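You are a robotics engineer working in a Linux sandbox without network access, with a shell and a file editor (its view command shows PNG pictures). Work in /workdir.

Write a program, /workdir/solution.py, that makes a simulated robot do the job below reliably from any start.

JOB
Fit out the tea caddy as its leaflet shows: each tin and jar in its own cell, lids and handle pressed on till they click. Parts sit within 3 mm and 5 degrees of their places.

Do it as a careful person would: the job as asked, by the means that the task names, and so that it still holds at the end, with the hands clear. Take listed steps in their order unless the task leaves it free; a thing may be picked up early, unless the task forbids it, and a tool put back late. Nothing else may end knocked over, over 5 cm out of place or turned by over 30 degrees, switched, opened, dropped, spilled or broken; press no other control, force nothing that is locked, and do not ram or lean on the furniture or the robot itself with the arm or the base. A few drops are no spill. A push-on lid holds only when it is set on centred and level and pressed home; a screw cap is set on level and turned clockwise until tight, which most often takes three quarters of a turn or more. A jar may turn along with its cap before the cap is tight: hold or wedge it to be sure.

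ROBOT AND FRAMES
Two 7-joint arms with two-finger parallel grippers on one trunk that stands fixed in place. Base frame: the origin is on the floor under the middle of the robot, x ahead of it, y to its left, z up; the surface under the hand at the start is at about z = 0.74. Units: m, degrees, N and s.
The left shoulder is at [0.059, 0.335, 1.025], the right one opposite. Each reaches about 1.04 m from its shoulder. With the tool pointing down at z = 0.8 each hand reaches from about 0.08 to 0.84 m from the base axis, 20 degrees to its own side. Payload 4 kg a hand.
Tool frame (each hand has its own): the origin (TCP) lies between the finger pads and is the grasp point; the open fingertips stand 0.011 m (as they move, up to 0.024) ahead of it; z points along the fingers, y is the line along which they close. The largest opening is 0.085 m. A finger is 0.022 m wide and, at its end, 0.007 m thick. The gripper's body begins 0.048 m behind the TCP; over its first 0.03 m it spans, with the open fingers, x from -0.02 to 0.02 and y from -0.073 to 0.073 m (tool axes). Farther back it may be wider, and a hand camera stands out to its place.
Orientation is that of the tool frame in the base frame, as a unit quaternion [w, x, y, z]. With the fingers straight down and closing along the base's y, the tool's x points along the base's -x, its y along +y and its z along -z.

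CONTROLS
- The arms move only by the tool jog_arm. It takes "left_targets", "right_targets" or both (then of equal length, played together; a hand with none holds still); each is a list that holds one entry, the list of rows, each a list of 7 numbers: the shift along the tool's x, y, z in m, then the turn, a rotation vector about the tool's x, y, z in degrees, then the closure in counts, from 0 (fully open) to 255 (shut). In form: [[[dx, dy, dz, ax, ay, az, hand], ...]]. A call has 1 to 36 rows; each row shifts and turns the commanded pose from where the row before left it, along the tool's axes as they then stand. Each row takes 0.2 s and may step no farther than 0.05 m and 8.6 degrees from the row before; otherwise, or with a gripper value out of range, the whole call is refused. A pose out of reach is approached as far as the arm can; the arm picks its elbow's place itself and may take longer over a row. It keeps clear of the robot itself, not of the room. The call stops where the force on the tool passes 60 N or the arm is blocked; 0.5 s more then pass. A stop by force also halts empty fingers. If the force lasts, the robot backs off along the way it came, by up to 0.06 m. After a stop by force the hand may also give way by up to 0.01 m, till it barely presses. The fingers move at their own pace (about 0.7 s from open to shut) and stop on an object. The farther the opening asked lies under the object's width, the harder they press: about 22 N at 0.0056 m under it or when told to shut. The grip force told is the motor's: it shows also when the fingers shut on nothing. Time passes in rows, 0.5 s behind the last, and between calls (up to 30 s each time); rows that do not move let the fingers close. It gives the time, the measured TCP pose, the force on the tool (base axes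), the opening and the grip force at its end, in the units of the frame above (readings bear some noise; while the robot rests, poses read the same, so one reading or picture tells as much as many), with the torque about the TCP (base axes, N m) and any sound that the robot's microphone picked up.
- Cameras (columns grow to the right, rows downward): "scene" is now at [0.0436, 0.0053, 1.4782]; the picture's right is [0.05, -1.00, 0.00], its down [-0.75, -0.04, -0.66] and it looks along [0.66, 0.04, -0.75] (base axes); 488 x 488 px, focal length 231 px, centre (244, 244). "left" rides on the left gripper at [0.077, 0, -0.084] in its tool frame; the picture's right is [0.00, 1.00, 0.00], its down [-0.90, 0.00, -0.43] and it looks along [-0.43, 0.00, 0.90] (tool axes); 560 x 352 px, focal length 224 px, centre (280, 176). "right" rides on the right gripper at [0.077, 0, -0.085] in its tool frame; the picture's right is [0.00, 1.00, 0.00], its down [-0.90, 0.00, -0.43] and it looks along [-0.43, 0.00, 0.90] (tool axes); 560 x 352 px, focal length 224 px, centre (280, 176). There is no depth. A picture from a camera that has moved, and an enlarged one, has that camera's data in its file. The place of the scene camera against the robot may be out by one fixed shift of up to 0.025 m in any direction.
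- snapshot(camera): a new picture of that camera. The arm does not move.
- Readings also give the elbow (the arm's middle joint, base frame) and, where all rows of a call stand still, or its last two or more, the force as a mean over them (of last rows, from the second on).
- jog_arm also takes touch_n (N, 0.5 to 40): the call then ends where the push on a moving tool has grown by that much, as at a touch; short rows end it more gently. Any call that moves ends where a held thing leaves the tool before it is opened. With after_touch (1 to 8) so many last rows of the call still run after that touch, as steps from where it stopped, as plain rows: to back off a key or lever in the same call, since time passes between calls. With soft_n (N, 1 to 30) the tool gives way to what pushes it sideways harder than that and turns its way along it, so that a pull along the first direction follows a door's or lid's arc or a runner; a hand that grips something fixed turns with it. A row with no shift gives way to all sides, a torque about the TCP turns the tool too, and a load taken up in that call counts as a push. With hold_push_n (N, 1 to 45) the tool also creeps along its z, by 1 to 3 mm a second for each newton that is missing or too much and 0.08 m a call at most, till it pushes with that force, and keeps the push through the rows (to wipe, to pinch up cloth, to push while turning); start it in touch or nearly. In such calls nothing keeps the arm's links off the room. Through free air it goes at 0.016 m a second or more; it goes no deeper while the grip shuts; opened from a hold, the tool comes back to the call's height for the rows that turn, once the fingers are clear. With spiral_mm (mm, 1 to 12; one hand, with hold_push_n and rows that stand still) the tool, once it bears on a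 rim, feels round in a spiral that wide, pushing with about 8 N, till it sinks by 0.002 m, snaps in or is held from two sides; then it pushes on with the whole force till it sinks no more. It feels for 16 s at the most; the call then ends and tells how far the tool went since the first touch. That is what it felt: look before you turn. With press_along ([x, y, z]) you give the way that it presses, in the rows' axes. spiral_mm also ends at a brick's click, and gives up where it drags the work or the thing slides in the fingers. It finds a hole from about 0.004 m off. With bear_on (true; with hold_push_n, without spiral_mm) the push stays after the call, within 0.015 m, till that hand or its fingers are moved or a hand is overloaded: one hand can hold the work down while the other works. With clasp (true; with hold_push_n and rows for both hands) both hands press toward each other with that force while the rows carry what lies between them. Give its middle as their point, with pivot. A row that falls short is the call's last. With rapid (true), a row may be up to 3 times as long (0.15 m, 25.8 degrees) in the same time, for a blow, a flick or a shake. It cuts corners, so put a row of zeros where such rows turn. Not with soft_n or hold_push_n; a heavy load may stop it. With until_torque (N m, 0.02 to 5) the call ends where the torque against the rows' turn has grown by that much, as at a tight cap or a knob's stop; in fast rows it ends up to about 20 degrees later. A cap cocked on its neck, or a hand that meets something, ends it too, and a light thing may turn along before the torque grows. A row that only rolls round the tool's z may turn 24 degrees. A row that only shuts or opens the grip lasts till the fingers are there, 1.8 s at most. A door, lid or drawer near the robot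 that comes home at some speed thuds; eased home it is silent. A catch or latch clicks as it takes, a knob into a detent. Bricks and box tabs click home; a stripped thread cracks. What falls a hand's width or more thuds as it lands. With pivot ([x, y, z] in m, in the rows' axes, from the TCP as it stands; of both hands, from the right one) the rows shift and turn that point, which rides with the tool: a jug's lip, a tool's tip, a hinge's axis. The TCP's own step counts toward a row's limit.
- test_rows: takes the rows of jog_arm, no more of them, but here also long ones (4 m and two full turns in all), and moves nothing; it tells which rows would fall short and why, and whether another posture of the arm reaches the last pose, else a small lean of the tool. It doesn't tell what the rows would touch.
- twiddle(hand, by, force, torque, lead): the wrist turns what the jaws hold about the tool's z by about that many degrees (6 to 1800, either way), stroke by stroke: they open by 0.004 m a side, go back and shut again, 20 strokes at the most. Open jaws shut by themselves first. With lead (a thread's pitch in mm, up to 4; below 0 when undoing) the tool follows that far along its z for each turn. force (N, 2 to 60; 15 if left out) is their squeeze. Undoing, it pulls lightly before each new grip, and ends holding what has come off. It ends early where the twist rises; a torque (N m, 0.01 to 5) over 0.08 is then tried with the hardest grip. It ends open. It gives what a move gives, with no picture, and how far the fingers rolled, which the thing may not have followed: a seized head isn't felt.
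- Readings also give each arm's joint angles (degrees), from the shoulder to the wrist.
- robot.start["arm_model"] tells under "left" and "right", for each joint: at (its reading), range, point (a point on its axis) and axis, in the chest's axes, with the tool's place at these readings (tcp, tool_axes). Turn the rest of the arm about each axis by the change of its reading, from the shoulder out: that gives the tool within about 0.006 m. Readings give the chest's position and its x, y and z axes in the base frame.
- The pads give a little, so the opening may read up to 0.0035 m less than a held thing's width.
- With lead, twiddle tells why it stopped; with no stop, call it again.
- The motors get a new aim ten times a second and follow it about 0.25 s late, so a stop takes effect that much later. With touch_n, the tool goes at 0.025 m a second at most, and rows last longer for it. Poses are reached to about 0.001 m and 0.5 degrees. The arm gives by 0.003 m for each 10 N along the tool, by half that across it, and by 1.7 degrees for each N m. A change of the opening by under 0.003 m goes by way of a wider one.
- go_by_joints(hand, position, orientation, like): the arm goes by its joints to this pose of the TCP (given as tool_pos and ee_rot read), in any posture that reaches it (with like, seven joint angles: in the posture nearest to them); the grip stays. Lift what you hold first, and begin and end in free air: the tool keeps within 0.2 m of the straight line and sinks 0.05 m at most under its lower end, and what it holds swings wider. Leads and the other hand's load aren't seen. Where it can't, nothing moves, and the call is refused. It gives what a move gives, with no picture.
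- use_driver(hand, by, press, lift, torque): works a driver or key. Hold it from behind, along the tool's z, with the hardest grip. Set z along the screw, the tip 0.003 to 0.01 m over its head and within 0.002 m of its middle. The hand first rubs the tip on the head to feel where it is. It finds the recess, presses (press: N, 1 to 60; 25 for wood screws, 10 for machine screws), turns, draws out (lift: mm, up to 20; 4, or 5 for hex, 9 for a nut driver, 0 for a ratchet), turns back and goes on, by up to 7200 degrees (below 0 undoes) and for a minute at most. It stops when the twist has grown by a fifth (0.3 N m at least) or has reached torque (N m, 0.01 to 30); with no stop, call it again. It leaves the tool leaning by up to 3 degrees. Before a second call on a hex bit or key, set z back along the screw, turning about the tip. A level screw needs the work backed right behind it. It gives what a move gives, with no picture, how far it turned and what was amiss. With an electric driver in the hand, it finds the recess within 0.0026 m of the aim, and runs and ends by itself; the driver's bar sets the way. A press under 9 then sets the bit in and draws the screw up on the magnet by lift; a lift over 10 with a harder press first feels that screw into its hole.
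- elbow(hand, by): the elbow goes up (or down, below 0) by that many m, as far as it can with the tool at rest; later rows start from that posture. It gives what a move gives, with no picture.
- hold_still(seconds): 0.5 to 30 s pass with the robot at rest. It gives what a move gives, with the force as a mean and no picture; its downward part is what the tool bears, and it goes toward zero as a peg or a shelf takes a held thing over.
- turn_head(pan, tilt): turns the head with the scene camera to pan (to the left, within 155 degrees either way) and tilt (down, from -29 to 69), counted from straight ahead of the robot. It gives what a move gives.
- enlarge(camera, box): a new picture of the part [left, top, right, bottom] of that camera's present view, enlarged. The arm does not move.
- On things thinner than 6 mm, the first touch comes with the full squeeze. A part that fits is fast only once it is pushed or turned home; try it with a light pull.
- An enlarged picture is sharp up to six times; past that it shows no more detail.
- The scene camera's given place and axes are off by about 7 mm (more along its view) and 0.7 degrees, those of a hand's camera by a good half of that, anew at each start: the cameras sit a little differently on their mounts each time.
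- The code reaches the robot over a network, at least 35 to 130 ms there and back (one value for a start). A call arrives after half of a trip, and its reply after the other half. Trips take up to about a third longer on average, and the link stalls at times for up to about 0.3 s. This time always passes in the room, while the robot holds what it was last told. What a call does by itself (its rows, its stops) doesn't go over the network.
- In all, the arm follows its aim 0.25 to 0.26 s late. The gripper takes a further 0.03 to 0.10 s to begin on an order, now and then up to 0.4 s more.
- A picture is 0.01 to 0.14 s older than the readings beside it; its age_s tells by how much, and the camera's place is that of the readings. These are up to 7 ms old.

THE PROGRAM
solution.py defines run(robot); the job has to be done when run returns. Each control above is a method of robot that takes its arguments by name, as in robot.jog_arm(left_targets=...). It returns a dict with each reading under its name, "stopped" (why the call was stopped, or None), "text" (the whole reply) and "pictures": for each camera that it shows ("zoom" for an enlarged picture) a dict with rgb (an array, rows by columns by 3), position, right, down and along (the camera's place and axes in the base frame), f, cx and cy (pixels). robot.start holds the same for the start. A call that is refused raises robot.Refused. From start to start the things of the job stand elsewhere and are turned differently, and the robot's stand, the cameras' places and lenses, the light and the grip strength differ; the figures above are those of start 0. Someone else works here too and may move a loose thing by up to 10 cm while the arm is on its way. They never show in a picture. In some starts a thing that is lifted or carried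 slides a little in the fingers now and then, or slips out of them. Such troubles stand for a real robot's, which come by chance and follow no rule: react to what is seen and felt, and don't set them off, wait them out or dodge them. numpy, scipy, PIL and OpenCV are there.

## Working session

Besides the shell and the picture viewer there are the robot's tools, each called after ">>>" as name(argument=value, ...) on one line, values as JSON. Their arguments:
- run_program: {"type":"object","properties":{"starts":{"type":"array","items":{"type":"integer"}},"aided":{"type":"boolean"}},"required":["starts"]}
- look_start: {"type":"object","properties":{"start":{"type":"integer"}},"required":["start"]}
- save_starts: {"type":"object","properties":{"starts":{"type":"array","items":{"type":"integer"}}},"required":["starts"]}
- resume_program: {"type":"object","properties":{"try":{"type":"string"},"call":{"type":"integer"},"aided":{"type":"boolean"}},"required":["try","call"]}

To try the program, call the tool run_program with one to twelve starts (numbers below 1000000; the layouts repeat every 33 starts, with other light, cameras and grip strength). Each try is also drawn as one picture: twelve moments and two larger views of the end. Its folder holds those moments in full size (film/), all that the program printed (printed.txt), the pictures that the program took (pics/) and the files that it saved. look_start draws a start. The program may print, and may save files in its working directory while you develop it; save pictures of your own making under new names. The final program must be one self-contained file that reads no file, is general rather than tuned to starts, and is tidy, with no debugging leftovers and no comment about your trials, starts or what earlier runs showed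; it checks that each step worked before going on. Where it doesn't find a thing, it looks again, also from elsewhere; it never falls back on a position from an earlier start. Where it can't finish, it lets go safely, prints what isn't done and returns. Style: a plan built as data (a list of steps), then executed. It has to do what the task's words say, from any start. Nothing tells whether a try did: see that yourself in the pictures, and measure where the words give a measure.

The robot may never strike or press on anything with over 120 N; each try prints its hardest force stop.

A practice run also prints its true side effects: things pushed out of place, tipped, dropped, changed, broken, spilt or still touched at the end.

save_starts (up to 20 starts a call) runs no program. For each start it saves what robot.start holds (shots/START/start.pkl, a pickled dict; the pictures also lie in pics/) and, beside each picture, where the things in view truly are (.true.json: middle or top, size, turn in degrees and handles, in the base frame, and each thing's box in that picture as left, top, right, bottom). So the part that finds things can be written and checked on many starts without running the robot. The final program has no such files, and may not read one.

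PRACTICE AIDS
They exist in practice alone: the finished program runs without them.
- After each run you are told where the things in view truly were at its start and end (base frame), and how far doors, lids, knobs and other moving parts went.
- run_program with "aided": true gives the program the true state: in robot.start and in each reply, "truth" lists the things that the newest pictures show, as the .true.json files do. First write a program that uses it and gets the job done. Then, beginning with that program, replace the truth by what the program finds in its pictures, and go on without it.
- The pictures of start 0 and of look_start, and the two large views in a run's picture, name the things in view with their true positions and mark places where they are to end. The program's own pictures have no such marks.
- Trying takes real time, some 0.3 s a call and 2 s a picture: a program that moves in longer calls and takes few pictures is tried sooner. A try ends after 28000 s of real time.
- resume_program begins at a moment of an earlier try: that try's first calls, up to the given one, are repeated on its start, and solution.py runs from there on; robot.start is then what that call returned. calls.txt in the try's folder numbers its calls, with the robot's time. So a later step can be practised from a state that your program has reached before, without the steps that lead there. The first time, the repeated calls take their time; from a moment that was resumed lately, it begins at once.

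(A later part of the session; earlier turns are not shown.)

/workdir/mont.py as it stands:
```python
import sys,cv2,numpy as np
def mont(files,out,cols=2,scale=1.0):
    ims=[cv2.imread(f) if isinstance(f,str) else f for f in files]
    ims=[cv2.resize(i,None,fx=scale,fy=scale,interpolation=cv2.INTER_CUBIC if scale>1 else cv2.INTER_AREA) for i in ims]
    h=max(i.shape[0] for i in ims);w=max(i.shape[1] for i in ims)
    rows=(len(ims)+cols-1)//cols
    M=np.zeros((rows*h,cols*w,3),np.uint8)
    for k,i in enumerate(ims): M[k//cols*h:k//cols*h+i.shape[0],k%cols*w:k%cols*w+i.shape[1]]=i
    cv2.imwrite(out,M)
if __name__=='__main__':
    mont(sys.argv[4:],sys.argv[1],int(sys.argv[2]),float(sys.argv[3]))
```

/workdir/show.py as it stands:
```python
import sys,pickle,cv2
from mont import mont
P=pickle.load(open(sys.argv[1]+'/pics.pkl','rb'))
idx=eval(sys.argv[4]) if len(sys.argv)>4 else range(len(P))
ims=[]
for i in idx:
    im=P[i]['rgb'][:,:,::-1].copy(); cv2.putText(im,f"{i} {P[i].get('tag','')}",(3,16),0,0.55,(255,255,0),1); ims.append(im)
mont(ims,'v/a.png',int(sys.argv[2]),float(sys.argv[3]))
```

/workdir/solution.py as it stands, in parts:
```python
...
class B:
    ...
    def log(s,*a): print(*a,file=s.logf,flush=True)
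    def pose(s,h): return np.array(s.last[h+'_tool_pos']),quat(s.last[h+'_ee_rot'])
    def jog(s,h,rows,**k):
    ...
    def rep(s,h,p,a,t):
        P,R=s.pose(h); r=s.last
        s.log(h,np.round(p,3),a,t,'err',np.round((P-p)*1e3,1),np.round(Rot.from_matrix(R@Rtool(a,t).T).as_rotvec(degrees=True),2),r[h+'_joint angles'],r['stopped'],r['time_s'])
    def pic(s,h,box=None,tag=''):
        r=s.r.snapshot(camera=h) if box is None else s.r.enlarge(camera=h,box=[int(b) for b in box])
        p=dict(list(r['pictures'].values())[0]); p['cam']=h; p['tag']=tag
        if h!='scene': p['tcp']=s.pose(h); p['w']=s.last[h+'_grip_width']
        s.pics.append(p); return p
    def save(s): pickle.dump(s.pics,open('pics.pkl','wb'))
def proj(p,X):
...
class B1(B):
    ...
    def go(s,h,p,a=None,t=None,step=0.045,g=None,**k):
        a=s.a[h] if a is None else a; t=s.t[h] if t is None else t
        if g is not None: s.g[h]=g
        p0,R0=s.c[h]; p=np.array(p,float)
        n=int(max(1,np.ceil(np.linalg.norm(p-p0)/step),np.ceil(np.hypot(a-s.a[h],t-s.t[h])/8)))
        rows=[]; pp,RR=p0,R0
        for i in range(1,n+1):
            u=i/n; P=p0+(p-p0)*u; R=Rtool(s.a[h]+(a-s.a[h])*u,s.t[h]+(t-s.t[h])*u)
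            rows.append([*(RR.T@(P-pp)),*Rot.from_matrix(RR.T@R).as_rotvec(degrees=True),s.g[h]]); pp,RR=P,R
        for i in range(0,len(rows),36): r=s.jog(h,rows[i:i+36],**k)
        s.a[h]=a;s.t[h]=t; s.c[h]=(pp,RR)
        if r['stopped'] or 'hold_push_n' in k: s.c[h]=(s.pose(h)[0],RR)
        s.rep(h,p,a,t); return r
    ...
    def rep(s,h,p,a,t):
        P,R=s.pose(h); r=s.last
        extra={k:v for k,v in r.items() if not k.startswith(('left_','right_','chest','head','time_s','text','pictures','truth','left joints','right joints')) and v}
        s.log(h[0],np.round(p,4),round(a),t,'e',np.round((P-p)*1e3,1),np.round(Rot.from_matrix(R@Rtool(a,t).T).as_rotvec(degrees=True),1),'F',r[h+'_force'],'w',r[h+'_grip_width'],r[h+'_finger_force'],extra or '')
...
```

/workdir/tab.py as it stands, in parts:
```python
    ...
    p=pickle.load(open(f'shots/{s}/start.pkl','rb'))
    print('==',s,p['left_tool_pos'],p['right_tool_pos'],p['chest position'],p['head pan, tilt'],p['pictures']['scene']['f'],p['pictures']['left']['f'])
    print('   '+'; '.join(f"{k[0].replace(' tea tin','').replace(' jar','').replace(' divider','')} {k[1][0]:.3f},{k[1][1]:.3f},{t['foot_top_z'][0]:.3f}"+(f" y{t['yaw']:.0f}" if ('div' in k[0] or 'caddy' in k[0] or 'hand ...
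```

```bash
cd /workdir; mkdir -p src; cat > src/10_geometry.py <<'E'

# ---------------------------------------------------------------- geometry
# Poses are 4 x 4 matrices in the base frame, lengths are in m and angles in degrees.

UP = np.array([0.0, 0.0, 1.0])
FINGERS_DOWN = np.diag([1.0, -1.0, -1.0])


def pose(position=(0, 0, 0), rotation=np.eye(3)):
    matrix = np.eye(4)
    matrix[:3, :3], matrix[:3, 3] = rotation, position
    return matrix


def turn(x=0.0, y=0.0, z=0.0):
    """The rotation matrix of a rotation vector."""
    return cv2.Rodrigues(np.radians([x, y, z]))[0]


def turn_vector(rotation):
    return Rotation.from_matrix(rotation[:3, :3]).as_rotvec(degrees=True)


def upright(position, yaw=0.0):
    return pose(position, turn(z=yaw))


def shifted(frame, shift):
    return pose(frame[:3, 3] + shift, frame[:3, :3])


def apply(frame, points):
    return np.asarray(points, float) @ frame[:3, :3].T + frame[:3, 3]


def unit(vectors):
    return vectors / np.maximum(norm(vectors, axis=-1, keepdims=True), 1e-12)


def wrap(angle):
    return (angle + 180.0) % 360.0 - 180.0


def bearing(vector):
    return np.degrees(np.arctan2(vector[1], vector[0]))


def swing(start, end):
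    """The rotation vector of the shortest turn from one direction to another."""
    axis = np.cross(start, end)
    return unit(axis) * np.degrees(np.arctan2(norm(axis), np.dot(start, end)))


def lean(frame):
    """How far the frame's z axis is from the vertical."""
    return norm(swing(UP, frame[:3, 2]))


def tool_axes(heading, pitch=0.0, roll=0.0):
    """Fingers down with the camera's side toward `heading`; a pitch swings the tips to that side."""
    return turn(z=heading) @ FINGERS_DOWN @ turn(x=roll) @ turn(y=pitch)


def heading_and_swing(frame):
    tilt = swing(-UP, frame[:3, 2])
    return bearing(turn(*tilt).T @ frame[:3, 0]), tilt
E
cat > src/00_head.py <<'E'
import itertools
from dataclasses import dataclass, field

import cv2
import numpy as np
from numpy.linalg import inv, norm
from scipy.optimize import least_squares
from scipy.spatial.transform import Rotation
E
cat > exp/arm1.py <<'E'
import pickle
LOG=open('log.txt','w'); PICS=[]
def log(*a): print(*a,file=LOG,flush=True)
class Arm:
    def __init__(self, robot, side, shared):
        self.robot, self.side, self.shared = robot, side, shared
        model = robot.start["arm_model"][side]
        self.shoulder = np.array(model["point"][1]) + robot.start["chest position"]
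        self.roll_sign = -np.sign(np.dot(model["axis"][6], model["tool_axes"][2]))
        self.aim = self.pose
        self.closure = 0 if self.read('grip_width')>.08 else 255
    def read(self, name): return self.shared['r'][f"{self.side}_{name}"]
    @property
    def pose(self):
        w, x, y, z = self.read("ee_rot")
        return pose(self.read("tool_pos"), Rotation.from_quat([x, y, z, w]).as_matrix())
    def twist(self, frame): return wrap(heading_and_swing(frame)[0] - bearing(frame[:3, 3] - self.shoulder))
    def jog(self, rows, **options):
        r=self.shared['r'] = self.robot.jog_arm(**{f"{self.side}_targets": [[[float(v) for v in row] for row in rows]]}, **options)
        return r
    def rep(self,goal,tag=''):
        r=self.shared['r']; e=self.pose@inv(goal)
        extra={k:v for k,v in r.items() if not k.startswith(('left_','right_','chest','head','time_s','text','pictures','truth','left joints','right joints','stopped','stops')) and v}
        log(self.side[0],tag,goal[:3,3].round(4),'e',((self.pose-goal)[:3,3]*1e3).round(1),turn_vector(e).round(1),'F',self.read('force'),'w',self.read('grip_width'),(r['stopped'] or '')[28:70],extra or '')
    def move(self, goal, step=0.045, tag='', **options):
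        start=self.aim
        h0,s0=heading_and_swing(start); h1,s1=heading_and_swing(goal)
        guess=self.roll_sign*self.read('joint angles')[6]+bearing(start[:3,3]-self.shoulder)
        h0=guess+wrap(h0-guess); h1=bearing(goal[:3,3]-self.shoulder)+self.twist(goal)
        n=int(max(1,np.ceil(norm(goal[:3,3]-start[:3,3])/step),np.ceil((abs(h1-h0)+norm(s1-s0))/8)))
        way=[start]+[pose(start[:3,3]*(1-u)+goal[:3,3]*u,turn(*(s0*(1-u)+s1*u))@tool_axes(h0+(h1-h0)*u)) for u in np.arange(1,n+1)/n]
        rows=[[*d[:3,3],*turn_vector(d),self.closure] for d in (inv(a)@b for a,b in zip(way,way[1:]))]
        for i in range(0,n,36):
            r=self.jog(rows[i:i+36],**options)
            if r['stopped']: break
        self.aim=goal
        if 'hold_push_n' in options or (r['stopped'] and "row's line" not in r['stopped']): self.aim=self.pose
        elif r['stopped']:
            self.aim=min([pose(start[:3,3]*(1-u)+goal[:3,3]*u,goal[:3,:3]) for u in np.linspace(0,1,400)],key=lambda T:norm(T[:3,3]-self.pose[:3,3]))
        self.rep(goal,tag); return r['stopped']
    def settle(self, goal, tol=0.0004):
        for i in range(6):
            e=goal[:3,3]-self.pose[:3,3]; w=turn_vector(goal@inv(self.pose))
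            if norm(e[:2])<tol and norm(w)<0.25: break
            self.move(pose(self.aim[:3,3]+e*.7,turn(*w*.7)@self.aim[:3,:3]),tag='settle')
        self.rep(goal,'settled')
    def grip(self,c): self.closure=c; self.jog([[0]*6+[c]]); self.rep(self.aim,'grip')
    def pic(s,box=None,tag=''):
        r=s.robot.snapshot(camera=s.side) if box is None else s.robot.enlarge(camera=s.side,box=[int(b) for b in box])
        p=dict(list(r['pictures'].values())[0]); p.update(cam=s.side,tag=tag,tcp=s.pose,w=s.read('grip_width'),other={h:(s.shared['r'][h+'_tool_pos'],s.shared['r'][h+'_ee_rot']) for h in ('left','right')})
        PICS.append(p); pickle.dump(PICS,open('pics.pkl','wb')); return p
    def zoom(s,X,half,tag=''):
        d=apply(inv(s.pose),X)-[0.077,0,-0.084]
        z=d@[-.43,0,.903]; u=280+224*d[1]/z; v=176+224*(d@[-.903,0,-.43])/z; w=min(224*half/z,175)
        u=np.clip(u,w*1.59,560-w*1.59); v=np.clip(v,w,352-w)
        return s.pic([u-w*1.59,v-w,u+w*1.59,v+w],tag)
def view(X,heading,pitch,dist):
    R=tool_axes(heading,pitch); return pose(np.array(X)-R@(np.array([0.077,0,-0.084])+dist*np.array([-.3,0,.954])),R)
E
cat > exp/e4.py <<'E'
def run(robot):
    sh={'r':robot.start}; L=Arm(robot,'left',sh); R=Arm(robot,'right',sh)
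    C=upright([0.468,0.1122,0.74],-170.23)
    # gripper portraits
    R.move(pose([0.4,-0.25,1.0],tool_axes(90,60)))
    L.move(pose([0.42,0.12,0.92],tool_axes(0)))
    R.move(view([0.42,0.12,1.0],90,100,0.3)); R.pic(tag='side')
    L.move(pose([0.42,0.12,0.92],tool_axes(90)))
    for g in (0,90,200): L.grip(g); R.zoom([0.42,0.12,1.0],0.13,tag=f'g{g}')
    R.move(view([0.468,0.1122,0.81],55,60,0.3))
    for k,y in enumerate([0.35,0.41,0.47]):
        L.closure=170; G=pose([0.605,y,0.793],tool_axes(0))
        L.move(shifted(G,UP*.12));L.move(shifted(G,UP*.03)); L.move(G,0.02); L.grip(255)
        O=inv(L.pose)@upright([0.605,y,0.746]); O[1,3]=0; O[:3,:3]=FINGERS_DOWN
        L.move(shifted(G,UP*.07),0.02)
        T=C@upright([0.059*(1-k),0,0.01],90)@inv(O)
        L.move(shifted(T,UP*.07)); L.move(shifted(T,UP*.035),0.02); L.settle(shifted(T,UP*.035))
        L.zoom(apply(L.pose,[0.055,0,0.03]),0.02,'hover'); R.zoom(apply(L.pose,[0,0,.03]),0.07)
        if L.move(shifted(L.aim,-UP*.009),0.0015,touch_n=2): return
        L.move(shifted(L.aim,-UP*.03),0.004,touch_n=4)
        L.grip(170); L.move(shifted(T,UP*.1))
    # long divider
    L.closure=190
    G=pose([0.6985,0.41,0.792],tool_axes(-90,45,-5))
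    log(G.round(3))
    L.move(shifted(G,[-.09,0,.08])); L.move(shifted(G,[-.07,0,.025]))
    R.move(view([0.68,0.43,0.84],45,75,0.45))
    L.move(shifted(G,[0,0,.025]),0.005,touch_n=4); R.zoom([0.7,0.45,0.86],0.12); L.pic()
    L.move(G,0.005,touch_n=4); L.grip(255); L.pic(tag='long'); R.zoom([0.7,0.45,0.86],0.12)
    P=L.pose
    L.move(shifted(G,[-.002,0,.024]),0.004,touch_n=6); R.zoom([0.7,0.45,0.86],0.12)
    L.move(shifted(G,[-.08,0,.05]),0.01); L.move(shifted(G,[-.1,0,.1]))
    R.move(view([0.468,0.1122,0.81],55,60,0.3))
    O=inv(pose(P[:3,3],tool_axes(-90,45)))@upright([0.699,0.41,0.746],-90); O[1,3]=0
    T=C@upright([0,0,0.01],0)@inv(O)
    L.move(shifted(T,UP*.08)); L.move(shifted(T,UP*.045),.02);L.settle(shifted(T,UP*.045)); L.pic(); R.zoom([0.468,0.1122,0.81],0.11)
E
cat src/00_head.py src/10_geometry.py exp/arm1.py exp/e4.py > solution.py; python3 -c "
from solution import *
print(tool_axes(-90,45,-5).round(3))"
```

```text
[[ 0.062 -0.996 -0.062]
 [-0.707 -0.    -0.707]
 [ 0.704  0.087 -0.704]]
```

```bash
cd /workdir; sed -i 's/tool_axes(-90,45,-5)/tool_axes(-90,45,6)/' exp/e4.py; cat src/00_head.py src/10_geometry.py exp/arm1.py exp/e4.py > solution.py
```

```text
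(no output)
```

>>> run_program(starts=[0])

```text
start 0: the program ran to its end; ended at 38 s after 28 calls; force stops 0; side effects: caddy short2 is still touched; picture: runs/008_start0/film.png
truly, at the start (base frame, m): tea caddy middle [0.468, 0.113, 0.761], turned -170.0 degrees; short divider middle [0.605, 0.47, 0.766], turned 0.0 degrees; short divider middle [0.605, 0.41, 0.766], turned 0.0 degrees; short divider middle [0.605, 0.35, 0.766], turned 0.0 degrees; long divider middle [0.699, 0.41, 0.766], turned -90.0 degrees; black tea tin middle [0.644, -0.305, 0.787], turned -26.0 degrees; green tea tin middle [0.425, -0.081, 0.782], turned -51.0 degrees; mint tea tin middle [0.691, -0.447, 0.782], turned 108.0 degrees; lemon tea tin middle [0.919, -0.171, 0.782], turned 112.0 degrees; coffee jar middle [0.546, -0.156, 0.781], turned 118.0 degrees; cocoa jar middle [0.789, -0.376, 0.776], turned 76.0 degrees; sugar jar middle [0.65, -0.173, 0.781], turned 21.0 degrees; honey jar middle [0.839, -0.284, 0.776], turned -118.0 degrees; tin lid middle [0.446, -0.188, 0.748], turned -102.0 degrees; tin lid middle [0.682, -0.004, 0.748], turned 134.0 degrees; tin lid middle [0.56, -0.256, 0.753], turned 90.0 degrees
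truly, at the end (base frame, m): tea caddy middle [0.468, 0.113, 0.761], turned -170.0 degrees; short divider middle [0.605, 0.47, 0.766], turned 0.0 degrees; short divider middle [0.605, 0.41, 0.766], turned 0.0 degrees; short divider middle [0.411, 0.101, 0.802], turned -80.0 degrees; long divider middle [0.699, 0.41, 0.766], turned -90.0 degrees; black tea tin middle [0.644, -0.305, 0.787], turned -26.0 degrees; green tea tin middle [0.425, -0.081, 0.782], turned -51.0 degrees; mint tea tin middle [0.691, -0.447, 0.782], turned 108.0 degrees; lemon tea tin middle [0.919, -0.171, 0.782], turned 112.0 degrees; coffee jar middle [0.546, -0.156, 0.781], turned 118.0 degrees; cocoa jar middle [0.789, -0.376, 0.776], turned 76.0 degrees; sugar jar middle [0.65, -0.173, 0.781], turned 21.0 degrees; honey jar middle [0.839, -0.284, 0.776], turned -118.0 degrees; tin lid middle [0.446, -0.188, 0.748], turned -102.0 degrees; tin lid middle [0.682, -0.004, 0.748], turned 134.0 degrees; tin lid middle [0.56, -0.256, 0.753], turned 90.0 degrees
```

```bash
cd /workdir; cut -c1-150 runs/008*/log.txt; python3 show.py runs/008_start0 3 0.9
```

```text
r  [ 0.4  -0.25  1.  ] e [-0.4 -0.5  0.2] [-0.   0.   0.1] F [-0.1, -0.3, 0.3] w 0.0852  
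l  [0.42 0.12 0.92] e [-0.3 -0.5  0.6] [0.2 0.1 0.1] F [-1.0, -0.2, 0.5] w 0.0854  
r  [ 0.42   -0.0814  0.9777] e [-0.4  0.8 -0.3] [-0.1  0.1 -0.2] F [0.3, 0.4, -0.1] w 0.0852  
l  [0.42 0.12 0.92] e [-0.1 -0.5  1.1] [-0.1 -0.1  0.3] F [0.8, 0.2, -0.7] w 0.0854  
l grip [0.42 0.12 0.92] e [-0.2 -0.5  0.8] [ 0.2 -0.   0.1] F [-0.2, 0.0, -0.5] w 0.0854  
l grip [0.42 0.12 0.92] e [-0.2 -0.5  0.8] [ 0.2 -0.   0.1] F [-1.2, -0.2, 0.2] w 0.0555  
l grip [0.42 0.12 0.92] e [-0.2 -0.5  0.8] [ 0.2 -0.   0.1] F [0.6, 0.3, 0.0] w 0.0185  
r  [ 0.3713 -0.0259  0.9224] e [ 18.  -18.5  18.7] [10.7 -1.3 13.9] F [0.2, -0.1, -0.4] w 0.0852  {'right hand out of reach, approached as far as the 
l  [0.605 0.35  0.913] e [-0.7  1.   0.6] [ 0.2 -0.1  0. ] F [0.0, -0.2, 0.4] w 0.0284  
l  [0.605 0.35  0.823] e [-0.5 -0.4  2.2] [ 0.2 -0.2  0.1] F [0.0, -0.4, 0.4] w 0.0284  
l  [0.605 0.35  0.793] e [-0.5 -0.5  0.1] [ 0.2 -0.1  0.1] F [0.3, -0.3, -0.3] w 0.0284  
l grip [0.605 0.35  0.793] e [-0.9 -0.3  1. ] [ 0.2 -0.2  0.1] F [-0.3, 0.3, 0.6] w 0.0049  
l  [0.605 0.35  0.863] e [-1.4 -0.3  2.2] [ 0.2 -0.1  0.1] F [-0.5, -0.5, 0.3] w 0.0049  
l  [0.4097 0.1029 0.868 ] e [-0.6  0.5  1.4] [-0.1 -0.2  0.2] F [0.0, 0.9, 0.6] w 0.0049  
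l  [0.4097 0.1029 0.833 ] e [-0.1  0.6  1. ] [-0.1 -0.1  0.4] F [-0.5, -0.2, -0.3] w 0.0049  
l settle [0.4098 0.1025 0.8323] e [ 0.2 -0.2  1.7] [-0.1 -0.1  0.1] F [-0.4, -0.7, 0.3] w 0.0049  
l settle [0.4096 0.1029 0.8316] e [-0.2 -0.4  0.3] [-0.3 -0.1 -0.1] F [0.8, -0.8, 0.2] w 0.0049  
l settle [0.4099 0.1031 0.8324] e [ 0.9 -0.8  0.5] [ 0.2 -0.2  0.3] F [-0.2, -1.2, -0.2] w 0.0049  
l settle [0.4091 0.1035 0.8325] e [0.1 0.3 0.7] [-0.  -0.3  0.1] F [-0.2, 0.4, 0.1] w 0.0049  
l settle [0.4095 0.1029 0.8323] e [-0.2  0.4  1.2] [-0.1 -0.3  0. ] F [0.0, 0.0, -0.5] w 0.0049  
l settle [0.4098 0.1026 0.832 ] e [ 1.5 -0.4  0.8] [-0.2  0.  -0.1] F [0.4, 0.3, 1.2] w 0.0049  
l settled [0.4097 0.1029 0.833 ] e [ 1.6 -0.7 -0.2] [-0.2  0.3 -0.2] F [0.4, 0.3, 1.2] w 0.0049  
l  [0.4098 0.1026 0.823 ] e [ 1.  -0.3  9.4] [-0.2  0.  -0.1] F [-0.4, 1.7, 1.0] w 0.0049 : the force on the tool changed by as much 
```

View /workdir/v/a.png

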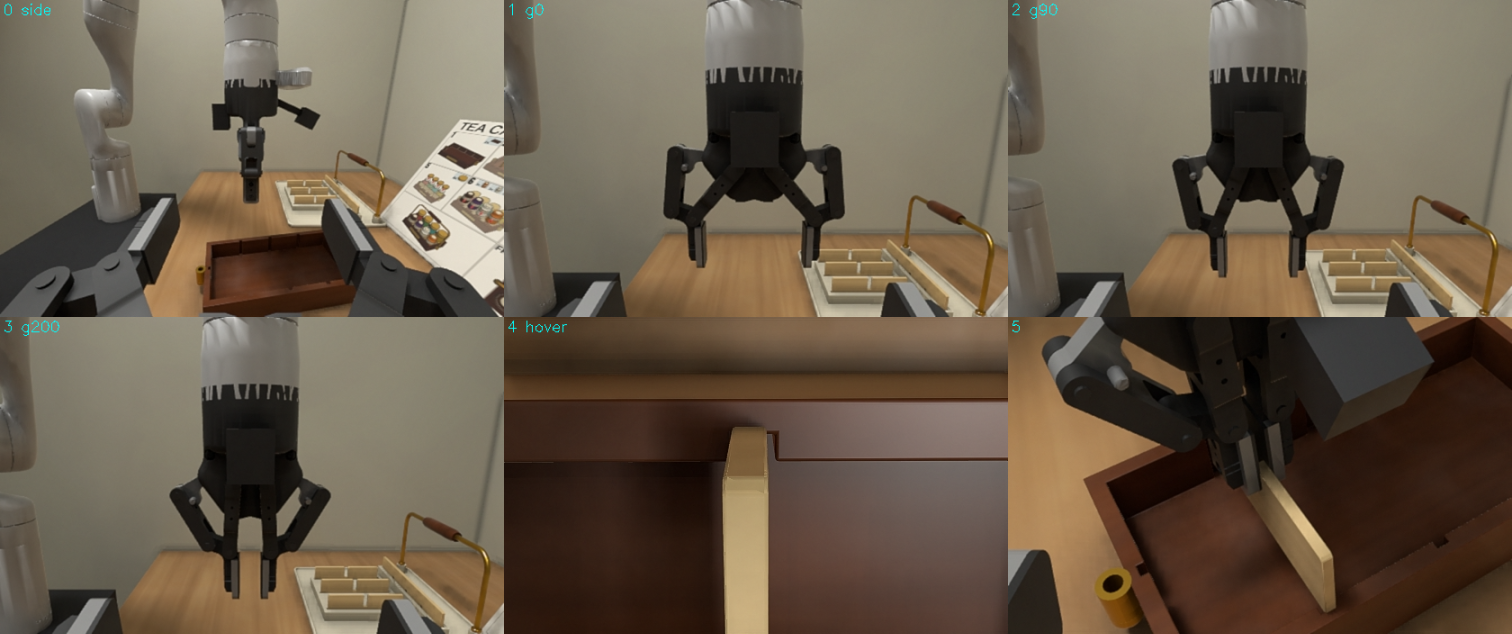

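```bash
cd /workdir; cat > exp/e5.py <<'E'
def run(robot):
    sh={'r':robot.start}; L=Arm(robot,'left',sh); R=Arm(robot,'right',sh)
    C=upright([0.468,0.1122,0.74],-170.23)
    R.move(view([0.468,0.1122,0.81],55,55,0.4))
    y=0.35
    L.closure=170; G=pose([0.605,y,0.788],tool_axes(0))
    L.move(shifted(G,UP*.12));L.move(shifted(G,UP*.03)); L.move(G,0.02); L.grip(255)
    O=inv(L.pose)@upright([0.605,y,0.746]); O[1,3]=0; O[:3,:3]=FINGERS_DOWN
    L.move(shifted(G,UP*.07),0.02)
    T=C@upright([0.059,0,0.01],90)@inv(O)
    H=shifted(T,UP*.05)
    L.move(shifted(T,UP*.08)); L.move(H,.02)
    e=lambda: (apply(inv(H),L.pose[:3,3])*1e3).round(1).tolist()
    o=[]
    for i in range(3): sh['r']=robot.hold_still(seconds=1); o.append(e())
    log('still',o); o=[]
    for i in range(12): L.jog([[0,0.0002,0,0,0,0,255]]); o.append(e())
    log('0.2 steps',o); o=[]
    L.jog([[0,-0.0024,0,0,0,0,255]])
    for i in range(5):
        L.jog([[0,0,0.001,0,0,0,255]]*5); o.append(e()); L.jog([[0,0,-0.005,0,0,0,255]]); o.append(e())
    log('updown',o)
    for off in [(0,0),(0.0012,0),(0,0.0012),(-0.001,-0.001),(0.002,0.0015)]:
        S=shifted(T,UP*.035)@pose([*off,0]); L.move(S,0.01,tag=f'START {off}')
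        st=L.move(shifted(L.aim,-UP*.009),0.0015,touch_n=1.5)
        if st:
            pts=[np.array([np.cos(a),np.sin(a)])*r for a,r in zip(np.arange(1,31)*np.pi/3.5,np.linspace(.0006,.0022,30))]
            pts=[np.zeros(2)]+pts+[np.zeros(2)]
            r=L.jog([[*(b-a),0,0,0,0,255] for a,b in zip(pts,pts[1:])],hold_push_n=2); L.aim=L.pose; L.rep(T,'wiggled')
        R.zoom([0.41,0.10,0.80],0.06,str(off))
        L.move(shifted(L.aim,UP*(S[2,3]-L.aim[2,3])),0.005)
E
cat src/00_head.py src/10_geometry.py exp/arm1.py exp/e5.py > solution.py
```

```text
(no output)
```

>>> run_program(starts=[0])

```text
start 0: the program ran to its end; ended at 98 s after 59 calls; force stops 0; side effects: caddy short2 is still touched; picture: runs/009_start0/film.png
truly, at the start (base frame, m): tea caddy middle [0.468, 0.113, 0.761], turned -170.0 degrees; short divider middle [0.605, 0.47, 0.766], turned 0.0 degrees; short divider middle [0.605, 0.41, 0.766], turned 0.0 degrees; short divider middle [0.605, 0.35, 0.766], turned 0.0 degrees; long divider middle [0.699, 0.41, 0.766], turned -90.0 degrees; black tea tin middle [0.644, -0.305, 0.787], turned -26.0 degrees; green tea tin middle [0.425, -0.081, 0.782], turned -51.0 degrees; mint tea tin middle [0.691, -0.447, 0.782], turned 108.0 degrees; lemon tea tin middle [0.919, -0.171, 0.782], turned 112.0 degrees; coffee jar middle [0.546, -0.156, 0.781], turned 118.0 degrees; cocoa jar middle [0.789, -0.376, 0.776], turned 76.0 degrees; sugar jar middle [0.65, -0.173, 0.781], turned 21.0 degrees; honey jar middle [0.839, -0.284, 0.776], turned -118.0 degrees; tin lid middle [0.446, -0.188, 0.748], turned -102.0 degrees; tin lid middle [0.682, -0.004, 0.748], turned 134.0 degrees; tin lid middle [0.56, -0.256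, 0.753], turned 90.0 degrees
truly, at the end (base frame, m): tea caddy middle [0.467, 0.111, 0.761], turned -170.0 degrees; short divider middle [0.605, 0.47, 0.766], turned 0.0 degrees; short divider middle [0.605, 0.41, 0.766], turned 0.0 degrees; short divider middle [0.409, 0.1, 0.805], turned -80.0 degrees; long divider middle [0.699, 0.41, 0.766], turned -90.0 degrees; black tea tin middle [0.644, -0.305, 0.787], turned -26.0 degrees; green tea tin middle [0.425, -0.081, 0.782], turned -51.0 degrees; mint tea tin middle [0.691, -0.447, 0.782], turned 108.0 degrees; lemon tea tin middle [0.919, -0.171, 0.782], turned 112.0 degrees; coffee jar middle [0.546, -0.156, 0.781], turned 118.0 degrees; cocoa jar middle [0.789, -0.376, 0.776], turned 76.0 degrees; sugar jar middle [0.65, -0.173, 0.781], turned 21.0 degrees; honey jar middle [0.839, -0.284, 0.776], turned -118.0 degrees; tin lid middle [0.446, -0.188, 0.748], turned -102.0 degrees; tin lid middle [0.682, -0.004, 0.748], turned 134.0 degrees; tin lid middle [0.56, -0.256, 0.753], turned 90.0 degrees
```

```bash
cd /workdir; cut -c1-260 runs/009*/log.txt | tail -n +8; python3 show.py runs/009_start0 3 0.8
```

```text
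l  [0.4095 0.1042 0.8413] e [ 0.5  0.7 -2.2] [-0.1 -0.1  0.1] F [-0.8, -0.8, 0.1] w 0.0049  
still [[-0.7, -0.6, 2.2], [-0.7, -0.5, 2.2], [-0.7, -0.5, 2.2]]
0.2 steps [[0.2, 0.4, 0.7], [-0.0, 0.3, 0.8], [1.0, 1.5, 1.3], [0.9, 1.3, 1.2], [0.9, 1.3, 1.2], [0.9, 1.3, 1.2], [-0.1, 1.4, 2.1], [0.8, 1.3, 1.1], [0.6, 2.4, 2.5], [0.9, 1.6, 1.8], [0.5, 2.9, 1.7], [0.6, 2.6, 1.7]]
updown [[-0.2, 0.2, 6.9], [0.4, -1.0, 0.8], [0.0, 0.5, 6.7], [1.3, 0.3, 1.5], [0.6, 0.6, 7.0], [0.0, -0.7, 1.9], [-0.0, 0.2, 6.1], [0.6, -0.2, 1.3], [0.0, 0.0, 6.7], [0.5, -0.2, 1.0]]
l START (0, 0) [0.4095 0.1042 0.8263] e [ 0.5 -0.6 -1.7] [ 0.  -0.2  0. ] F [-0.3, -0.2, -0.4] w 0.0049  
l  [0.4095 0.1042 0.8173] e [ 0.5 -0.7  4.8] [ 0.  -0.2  0. ] F [-0.7, -0.4, -0.7] w 0.0049 : the force on the tool changed by as much 
l wiggled [0.4095 0.1042 0.7913] e [-0.4  0.2 16.3] [ 0.  -0.2  0. ] F [0.1, 0.3, 0.5] w 0.0049  
l  [0.4091 0.1044 0.8263] e [ 0.5 -0.5 -0.1] [-0.1  0.1 -0. ] F [-0.1, 0.7, 0.6] w 0.0049  
l START (0.0012, 0) [0.4097 0.103  0.8263] e [-0.  -0.3 -0.3] [-0.1 -0.1  0. ] F [-0.5, 0.1, -0.4] w 0.0049  
l  [0.4097 0.103  0.8173] e [ 0.1 -0.   4.9] [ 0.  -0.2  0. ] F [-1.3, 0.3, -0.3] w 0.0049 : the force on the tool changed by as much 
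l wiggled [0.4095 0.1042 0.7913] e [ 0.2 -1.2 25.8] [-0.   0.3  0. ] F [-0.8, -0.3, 0.0] w 0.0049  
l  [0.4097 0.103  0.8263] e [0.4 0.1 0.4] [-0.1 -0.2  0.2] F [0.1, 0.1, 0.0] w 0.0049  
l START (0, 0.0012) [0.4083 0.104  0.8263] e [ 0.3 -0.   0.2] [ 0.  -0.3  0.1] F [-0.7, 0.1, -0.6] w 0.0049  
l  [0.4083 0.104  0.8173] e [ 0.7 -0.8  3.2] [-0.1 -0.3  0.1] F [0.7, -0.4, -0.2] w 0.0049 : the force on the tool changed by as much 
l wiggled [0.4095 0.1042 0.7913] e [-0.7 -1.2 13.2] [-0.2 -0.4  0.2] F [2.2, 1.2, 0.3] w 0.0049  
l  [0.4088 0.103  0.8263] e [-0.7  0.2 -0.4] [0.1 0.1 0. ] F [-0.2, 0.8, -0.4] w 0.0049  
l START (-0.001, -0.001) [0.4103 0.1054 0.8263] e [ 0.2  0.1 -0.8] [0.4 0.3 0.1] F [0.9, 0.0, -0.6] w 0.0049  
l  [0.4103 0.1054 0.8173] e [-0.2  0.   6.2] [0.5 0.2 0.1] F [-0.8, 0.2, 0.0] w 0.0049 : the force on the tool changed by as much 
l wiggled [0.4095 0.1042 0.7913] e [-0.8  0.4 30.7] [ 0.3  0.4 -0.1] F [-1.8, -1.1, 3.6] w 0.005  
l  [0.4087 0.1046 0.8263] e [ 1.3  0.1 -1.1] [-0.1 -0.1 -0.2] F [0.4, -0.2, 0.2] w 0.0049  
l START (0.002, 0.0015) [0.4084 0.102  0.8263] e [ 0.7  0.2 -1.4] [-0.3 -0.4 -0.3] F [0.5, -0.1, 0.5] w 0.0049  
l  [0.4084 0.102  0.8173] e [0.8 0.6 6.2] [-0.2 -0.3 -0.1] F [-0.5, 0.0, -0.6] w 0.0049 : the force on the tool changed by as much 
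l wiggled [0.4095 0.1042 0.7913] e [-1.  -1.7 20.5] [-0.1 -0.1 -0.1] F [-0.5, 0.6, -0.2] w 0.0049  
l  [0.4085 0.1025 0.8263] e [ 0.4 -0.4 -0.2] [-0.1 -0.1  0. ] F [-0.1, -0.7, 0.4] w 0.0049  
```

View /workdir/v/a.png

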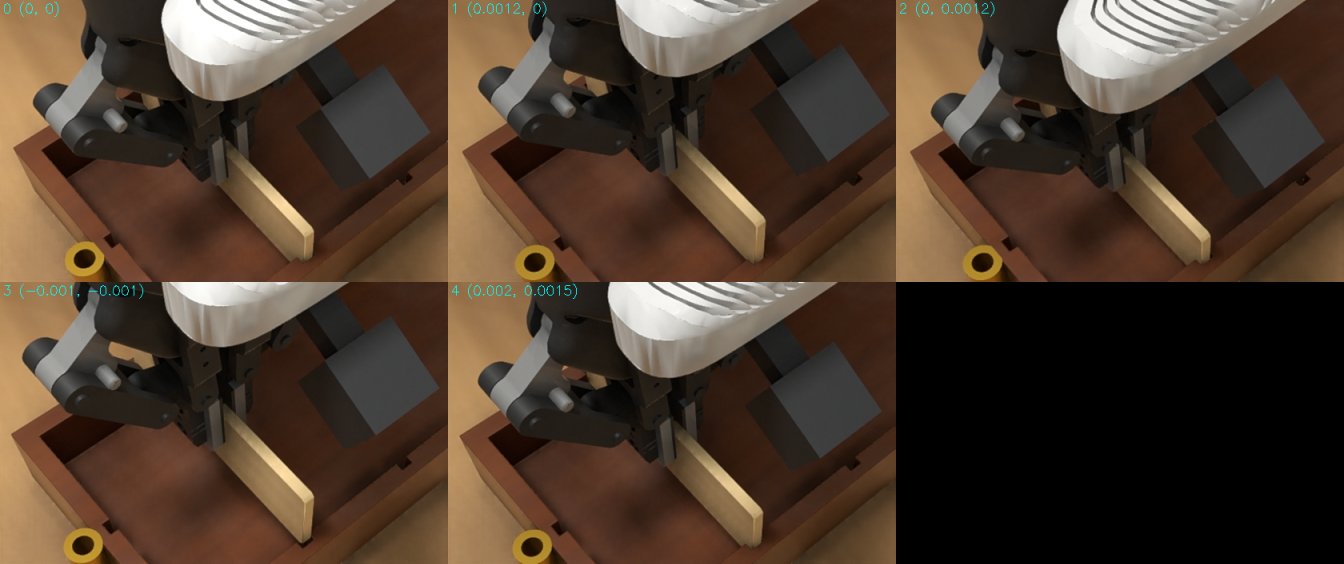

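```bash
cd /workdir; cat > exp/ins.py <<'E'
def insert(L,T,rim):
    L.move(shifted(T,UP*(rim+.004)),0.01)
    st=L.move(shifted(T,UP*(rim-.007)),0.0015,touch_n=2)
    for k in range(3):
        if L.pose[2,3]<T[2,3]+rim-.005: break
        pts=[np.array([np.cos(a),np.sin(a),0])*r for a,r in zip(np.arange(1,25)*np.pi/3.5,np.linspace(.0006,.002,24))]
        pts=[np.zeros(3)]+pts+[np.zeros(3)]; Rm=L.aim[:3,:3]
        r=L.jog([[*(Rm.T@(b-a)),0,0,0,255] for a,b in zip(pts,pts[1:])],hold_push_n=2,press_along=[float(x) for x in Rm.T@-UP]); L.aim=L.pose; L.rep(T,'wiggled')
    else: return False
    g=L.aim.copy(); g[2,3]=T[2,3]-.003
    L.move(g,0.004,touch_n=6); return True
E
cat > exp/e6.py <<'E'
def run(robot):
    sh={'r':robot.start}; L=Arm(robot,'left',sh); R=Arm(robot,'right',sh)
    C=upright([0.468,0.1122,0.74],-170.23)
    R.move(view([0.468,0.1122,0.81],55,55,0.45))
    for k,y in enumerate([0.35,0.41,0.47]):
        L.closure=170; G=pose([0.605,y,0.789],tool_axes(0))
        L.move(shifted(G,UP*.12));L.move(shifted(G,UP*.03)); L.move(G,0.02); L.grip(255)
        O=inv(L.pose)@upright([0.605,y,0.746]); O[1,3]=0; O[:3,:3]=FINGERS_DOWN
        L.move(shifted(G,UP*.07),0.02)
        T=C@upright([0.059*(1-k),0,0.01],90)@inv(O)
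        L.move(shifted(T,UP*.07))
        if not insert(L,T,.032): return
        L.grip(170); L.move(shifted(T,UP*.1))
    L.closure=190
    G=pose([0.6985,0.41,0.792],tool_axes(-90,45,6))
    L.move(shifted(G,[-.09,0,.08])); L.move(shifted(G,[-.07,0,.025]))
    R.move(view([0.68,0.43,0.84],50,75,0.55))
    L.move(shifted(G,[0,0,.025]),0.005,touch_n=4); R.zoom([0.7,0.45,0.86],0.12); L.pic()
    L.move(G,0.005,touch_n=4); L.grip(255); L.pic(tag='long'); R.zoom([0.7,0.45,0.86],0.12)
    P=L.pose
    L.move(shifted(G,[-.002,0,.024]),0.004,touch_n=6); R.zoom([0.7,0.45,0.86],0.12)
    L.move(shifted(G,[-.08,0,.05]),0.01); L.move(shifted(G,[-.1,0,.1]))
    R.move(view([0.468,0.1122,0.81],55,55,0.45))
    O=inv(pose(P[:3,3],tool_axes(-90,45)))@upright([0.699,0.41,0.746],-90); O[1,3]=0
    T=C@upright([0,0,0.01],180)@inv(O)
    L.move(shifted(T,UP*.08)); L.move(shifted(T,UP*.05),.02); L.pic(); R.zoom([0.468,0.1122,0.81],0.11)
    insert(L,T,.032); L.pic(); R.zoom([0.468,0.1122,0.81],0.11)
E
cat src/00_head.py src/10_geometry.py exp/arm1.py exp/ins.py exp/e6.py > solution.py
```

```text
(no output)
```

>>> run_program(starts=[0])

```text
start 0: the program ran to its end; ended at 114 s after 61 calls; force stops 0; side effects: caddy long0 is still touched; picture: runs/010_start0/film.png
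truly, at the start (base frame, m): tea caddy middle [0.468, 0.113, 0.761], turned -170.0 degrees; short divider middle [0.605, 0.47, 0.766], turned 0.0 degrees; short divider middle [0.605, 0.41, 0.766], turned 0.0 degrees; short divider middle [0.605, 0.35, 0.766], turned 0.0 degrees; long divider middle [0.699, 0.41, 0.766], turned -90.0 degrees; black tea tin middle [0.644, -0.305, 0.787], turned -26.0 degrees; green tea tin middle [0.425, -0.081, 0.782], turned -51.0 degrees; mint tea tin middle [0.691, -0.447, 0.782], turned 108.0 degrees; lemon tea tin middle [0.919, -0.171, 0.782], turned 112.0 degrees; coffee jar middle [0.546, -0.156, 0.781], turned 118.0 degrees; cocoa jar middle [0.789, -0.376, 0.776], turned 76.0 degrees; sugar jar middle [0.65, -0.173, 0.781], turned 21.0 degrees; honey jar middle [0.839, -0.284, 0.776], turned -118.0 degrees; tin lid middle [0.446, -0.188, 0.748], turned -102.0 degrees; tin lid middle [0.682, -0.004, 0.748], turned 134.0 degrees; tin lid middle [0.56, -0.256, 0.753], turned 90.0 degrees
truly, at the end (base frame, m): tea caddy middle [0.468, 0.113, 0.761], turned -170.0 degrees; short divider middle [0.526, 0.123, 0.77], turned -80.0 degrees; short divider middle [0.605, 0.41, 0.766], turned 0.0 degrees; short divider middle [0.41, 0.103, 0.77], turned -80.0 degrees; long divider middle [0.468, 0.112, 0.77], turned 10.0 degrees; black tea tin middle [0.644, -0.305, 0.787], turned -26.0 degrees; green tea tin middle [0.425, -0.081, 0.782], turned -51.0 degrees; mint tea tin middle [0.691, -0.447, 0.782], turned 108.0 degrees; lemon tea tin middle [0.919, -0.171, 0.782], turned 112.0 degrees; coffee jar middle [0.546, -0.156, 0.781], turned 118.0 degrees; cocoa jar middle [0.789, -0.376, 0.776], turned 76.0 degrees; sugar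 jar middle [0.65, -0.173, 0.781], turned 21.0 degrees; honey jar middle [0.839, -0.284, 0.776], turned -118.0 degrees; tin lid middle [0.446, -0.188, 0.748], turned -102.0 degrees; tin lid middle [0.682, -0.004, 0.748], turned 134.0 degrees; tin lid middle [0.56, -0.256, 0.753], turned 90.0 degrees
```

```bash
cd /workdir; grep -n -E "wigg|force|grip|stop|reach" runs/010*/log.txt | cut -c1-130; echo; tail -n 18 runs/010*/log.txt | cut -c1-130; python3 show.py runs/010_start0 3 0.9
```

```text
5:l grip [0.605 0.35  0.789] e [-1.9  0.6  0.7] [-0.1  0.   0. ] F [0.0, -0.5, -0.2] w 0.0051  
9:l  [0.4095 0.1041 0.8187] e [-0.3  0.1  5.9] [ 0.2 -0.1  0.2] F [-0.4, 0.3, -1.2] w 0.0051 : the force on the tool changed by as
10:l wiggled [0.4095 0.1041 0.7937] e [-0.5  0.1 25.8] [ 0.2 -0.1  0.1] F [0.6, 2.8, 1.1] w 0.0052  
11:l  [0.409  0.1042 0.7907] e [ 0.9 -0.2  3.1] [-0.2 -0.  -0. ] F [-0.6, 0.6, 0.6] w 0.0049 : the force on the tool changed by as
12:l grip [0.409  0.1042 0.7938] e [ 0.9 -1.2 -0.1] [-0.2 -0.  -0. ] F [-0.4, 0.2, 0.2] w 0.0283  
17:l grip [0.605 0.41  0.789] e [ 1.2 -0.1 -1.2] [-0.3  0.1  0.1] F [0.2, 0.8, 0.1] w 0.0049  
23:l grip [0.4682 0.1111 0.7888] e [ 0.1  0.9 -1.4] [ 0.3  0.  -0.1] F [-0.7, 0.0, 0.8] w 0.0281  
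28:l grip [0.605 0.47  0.789] e [-1.9 -0.7  2.9] [ 0.3 -0.1  0. ] F [0.3, 1.1, -0.3] w 0.0049  
32:l  [0.5258 0.124  0.8209] e [0.1 0.7 5.5] [ 0.1 -0.2  0.2] F [-0.7, 0.2, -0.9] w 0.0049 : the force on the tool changed by as m
33:l wiggled [0.5258 0.124  0.7959] e [-0.  1. 12.] [ 0.1 -0.1  0. ] F [0.4, -1.8, -0.5] w 0.0049  
34:l  [0.5258 0.125  0.7929] e [ 0.6 -0.6  2.8] [0.2 0.  0. ] F [0.3, -0.3, 0.0] w 0.0049 : the force on the tool changed by as mu
35:l grip [0.5258 0.125  0.7957] e [ 0.5 -0.5 -0.1] [0.2 0.  0. ] F [0.5, 0.0, -0.7] w 0.0281  
39:r  [0.421  0.1214 1.0391] e [-24.2 -53.4   4.2] [-4.4  2.9  0.9] F [0.1, 0.0, -0.9] w 0.0852  {'right hand out of reach, approa
40:l  [0.6985 0.41   0.817 ] e [-3.5 -0.9 -1.7] [-0.  -0.1  0.2] F [-1.0, 0.5, 1.0] w 0.0219 ): the force on the tool changed by a
42:l grip [0.6985 0.41   0.792 ] e [-1.3 -0.7 -1.7] [-0.2  0.7  0.2] F [-2.6, -0.3, 0.8] w 0.0056  
50:l  [0.4687 0.1123 0.8193] e [-1.  -0.1  5.4] [ 0.1 -0.1 -0.2] F [0.2, -0.4, -0.2] w 0.0049 : the force on the tool changed by a
51:l wiggled [0.4687 0.1123 0.7943] e [-0.3 -0.1 23.4] [ 0.2  0.1 -0. ] F [0.7, 0.6, -1.3] w 0.0049  
52:l  [0.4684 0.1122 0.7913] e [0.2 0.2 3.2] [ 0.  -0.4  0. ] F [-1.2, 2.9, 1.5] w 0.0049 : the force on the tool changed by as mu

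l grip [0.5258 0.125  0.7957] e [ 0.5 -0.5 -0.1] [0.2 0.  0. ] F [0.5, 0.0, -0.7] w 0.0281  
l  [0.5258 0.124  0.8959] e [ 0.7 -0.2 -0. ] [ 0.1 -0.1  0. ] F [0.4, -1.1, -0.8] w 0.0281  
l  [0.6085 0.41   0.872 ] e [-0.1 -1.  -0.2] [-0.2  0.1 -0. ] F [-0.1, -1.2, -0.3] w 0.0219  
l  [0.6285 0.41   0.817 ] e [-0.1 -1.2 -2. ] [-0.2  0.3 -0.1] F [0.7, 0.7, -0.2] w 0.0219  
r  [0.421  0.1214 1.0391] e [-24.2 -53.4   4.2] [-4.4  2.9  0.9] F [0.1, 0.0, -0.9] w 0.0852  {'right hand out of reach, approache
l  [0.6985 0.41   0.817 ] e [-3.5 -0.9 -1.7] [-0.  -0.1  0.2] F [-1.0, 0.5, 1.0] w 0.0219 ): the force on the tool changed by as m
l  [0.6985 0.41   0.792 ] e [-0.1 -0.7 -1.7] [-0.1  0.2  0.1] F [0.0, -0.1, -0.2] w 0.0219  
l grip [0.6985 0.41   0.792 ] e [-1.3 -0.7 -1.7] [-0.2  0.7  0.2] F [-2.6, -0.3, 0.8] w 0.0056  
l  [0.6965 0.41   0.816 ] e [ 0.3 -0.7 -0.9] [ 0.  -0.1  0.1] F [-0.9, -0.2, 0.1] w 0.0049  
l  [0.6185 0.41   0.842 ] e [-0.1  0.4 -0.9] [ 0.  -0.1  0.1] F [-0.7, -0.2, 0.0] w 0.0049  
l  [0.5985 0.41   0.892 ] e [-0.1  0.5 -2.3] [-0.  -0.   0.1] F [-0.2, 0.4, -0.8] w 0.0049  
r  [ 0.3248 -0.0922  1.0556] e [-18.8 -52.7  22.9] [-4.2  2.9  0.7] F [0.3, -0.7, -0.8] w 0.0852  
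l  [0.4687 0.1123 0.8743] e [ 0.1 -0.1 -1. ] [ 0.2  0.3 -0.1] F [0.1, -0.2, -0.3] w 0.0049  
l  [0.4687 0.1123 0.8443] e [-0.1 -0.7 -1.2] [ 0.2 -0.2 -0.3] F [-0.2, 0.7, 0.2] w 0.0049  
l  [0.4687 0.1123 0.8303] e [-0.7 -0.6 -1.1] [ 0.2 -0.1 -0.3] F [0.2, 0.4, -0.9] w 0.0049  
l  [0.4687 0.1123 0.8193] e [-1.  -0.1  5.4] [ 0.1 -0.1 -0.2] F [0.2, -0.4, -0.2] w 0.0049 : the force on the tool changed by as m
l wiggled [0.4687 0.1123 0.7943] e [-0.3 -0.1 23.4] [ 0.2  0.1 -0. ] F [0.7, 0.6, -1.3] w 0.0049  
l  [0.4684 0.1122 0.7913] e [0.2 0.2 3.2] [ 0.  -0.4  0. ] F [-1.2, 2.9, 1.5] w 0.0049 : the force on the tool changed by as much 
```

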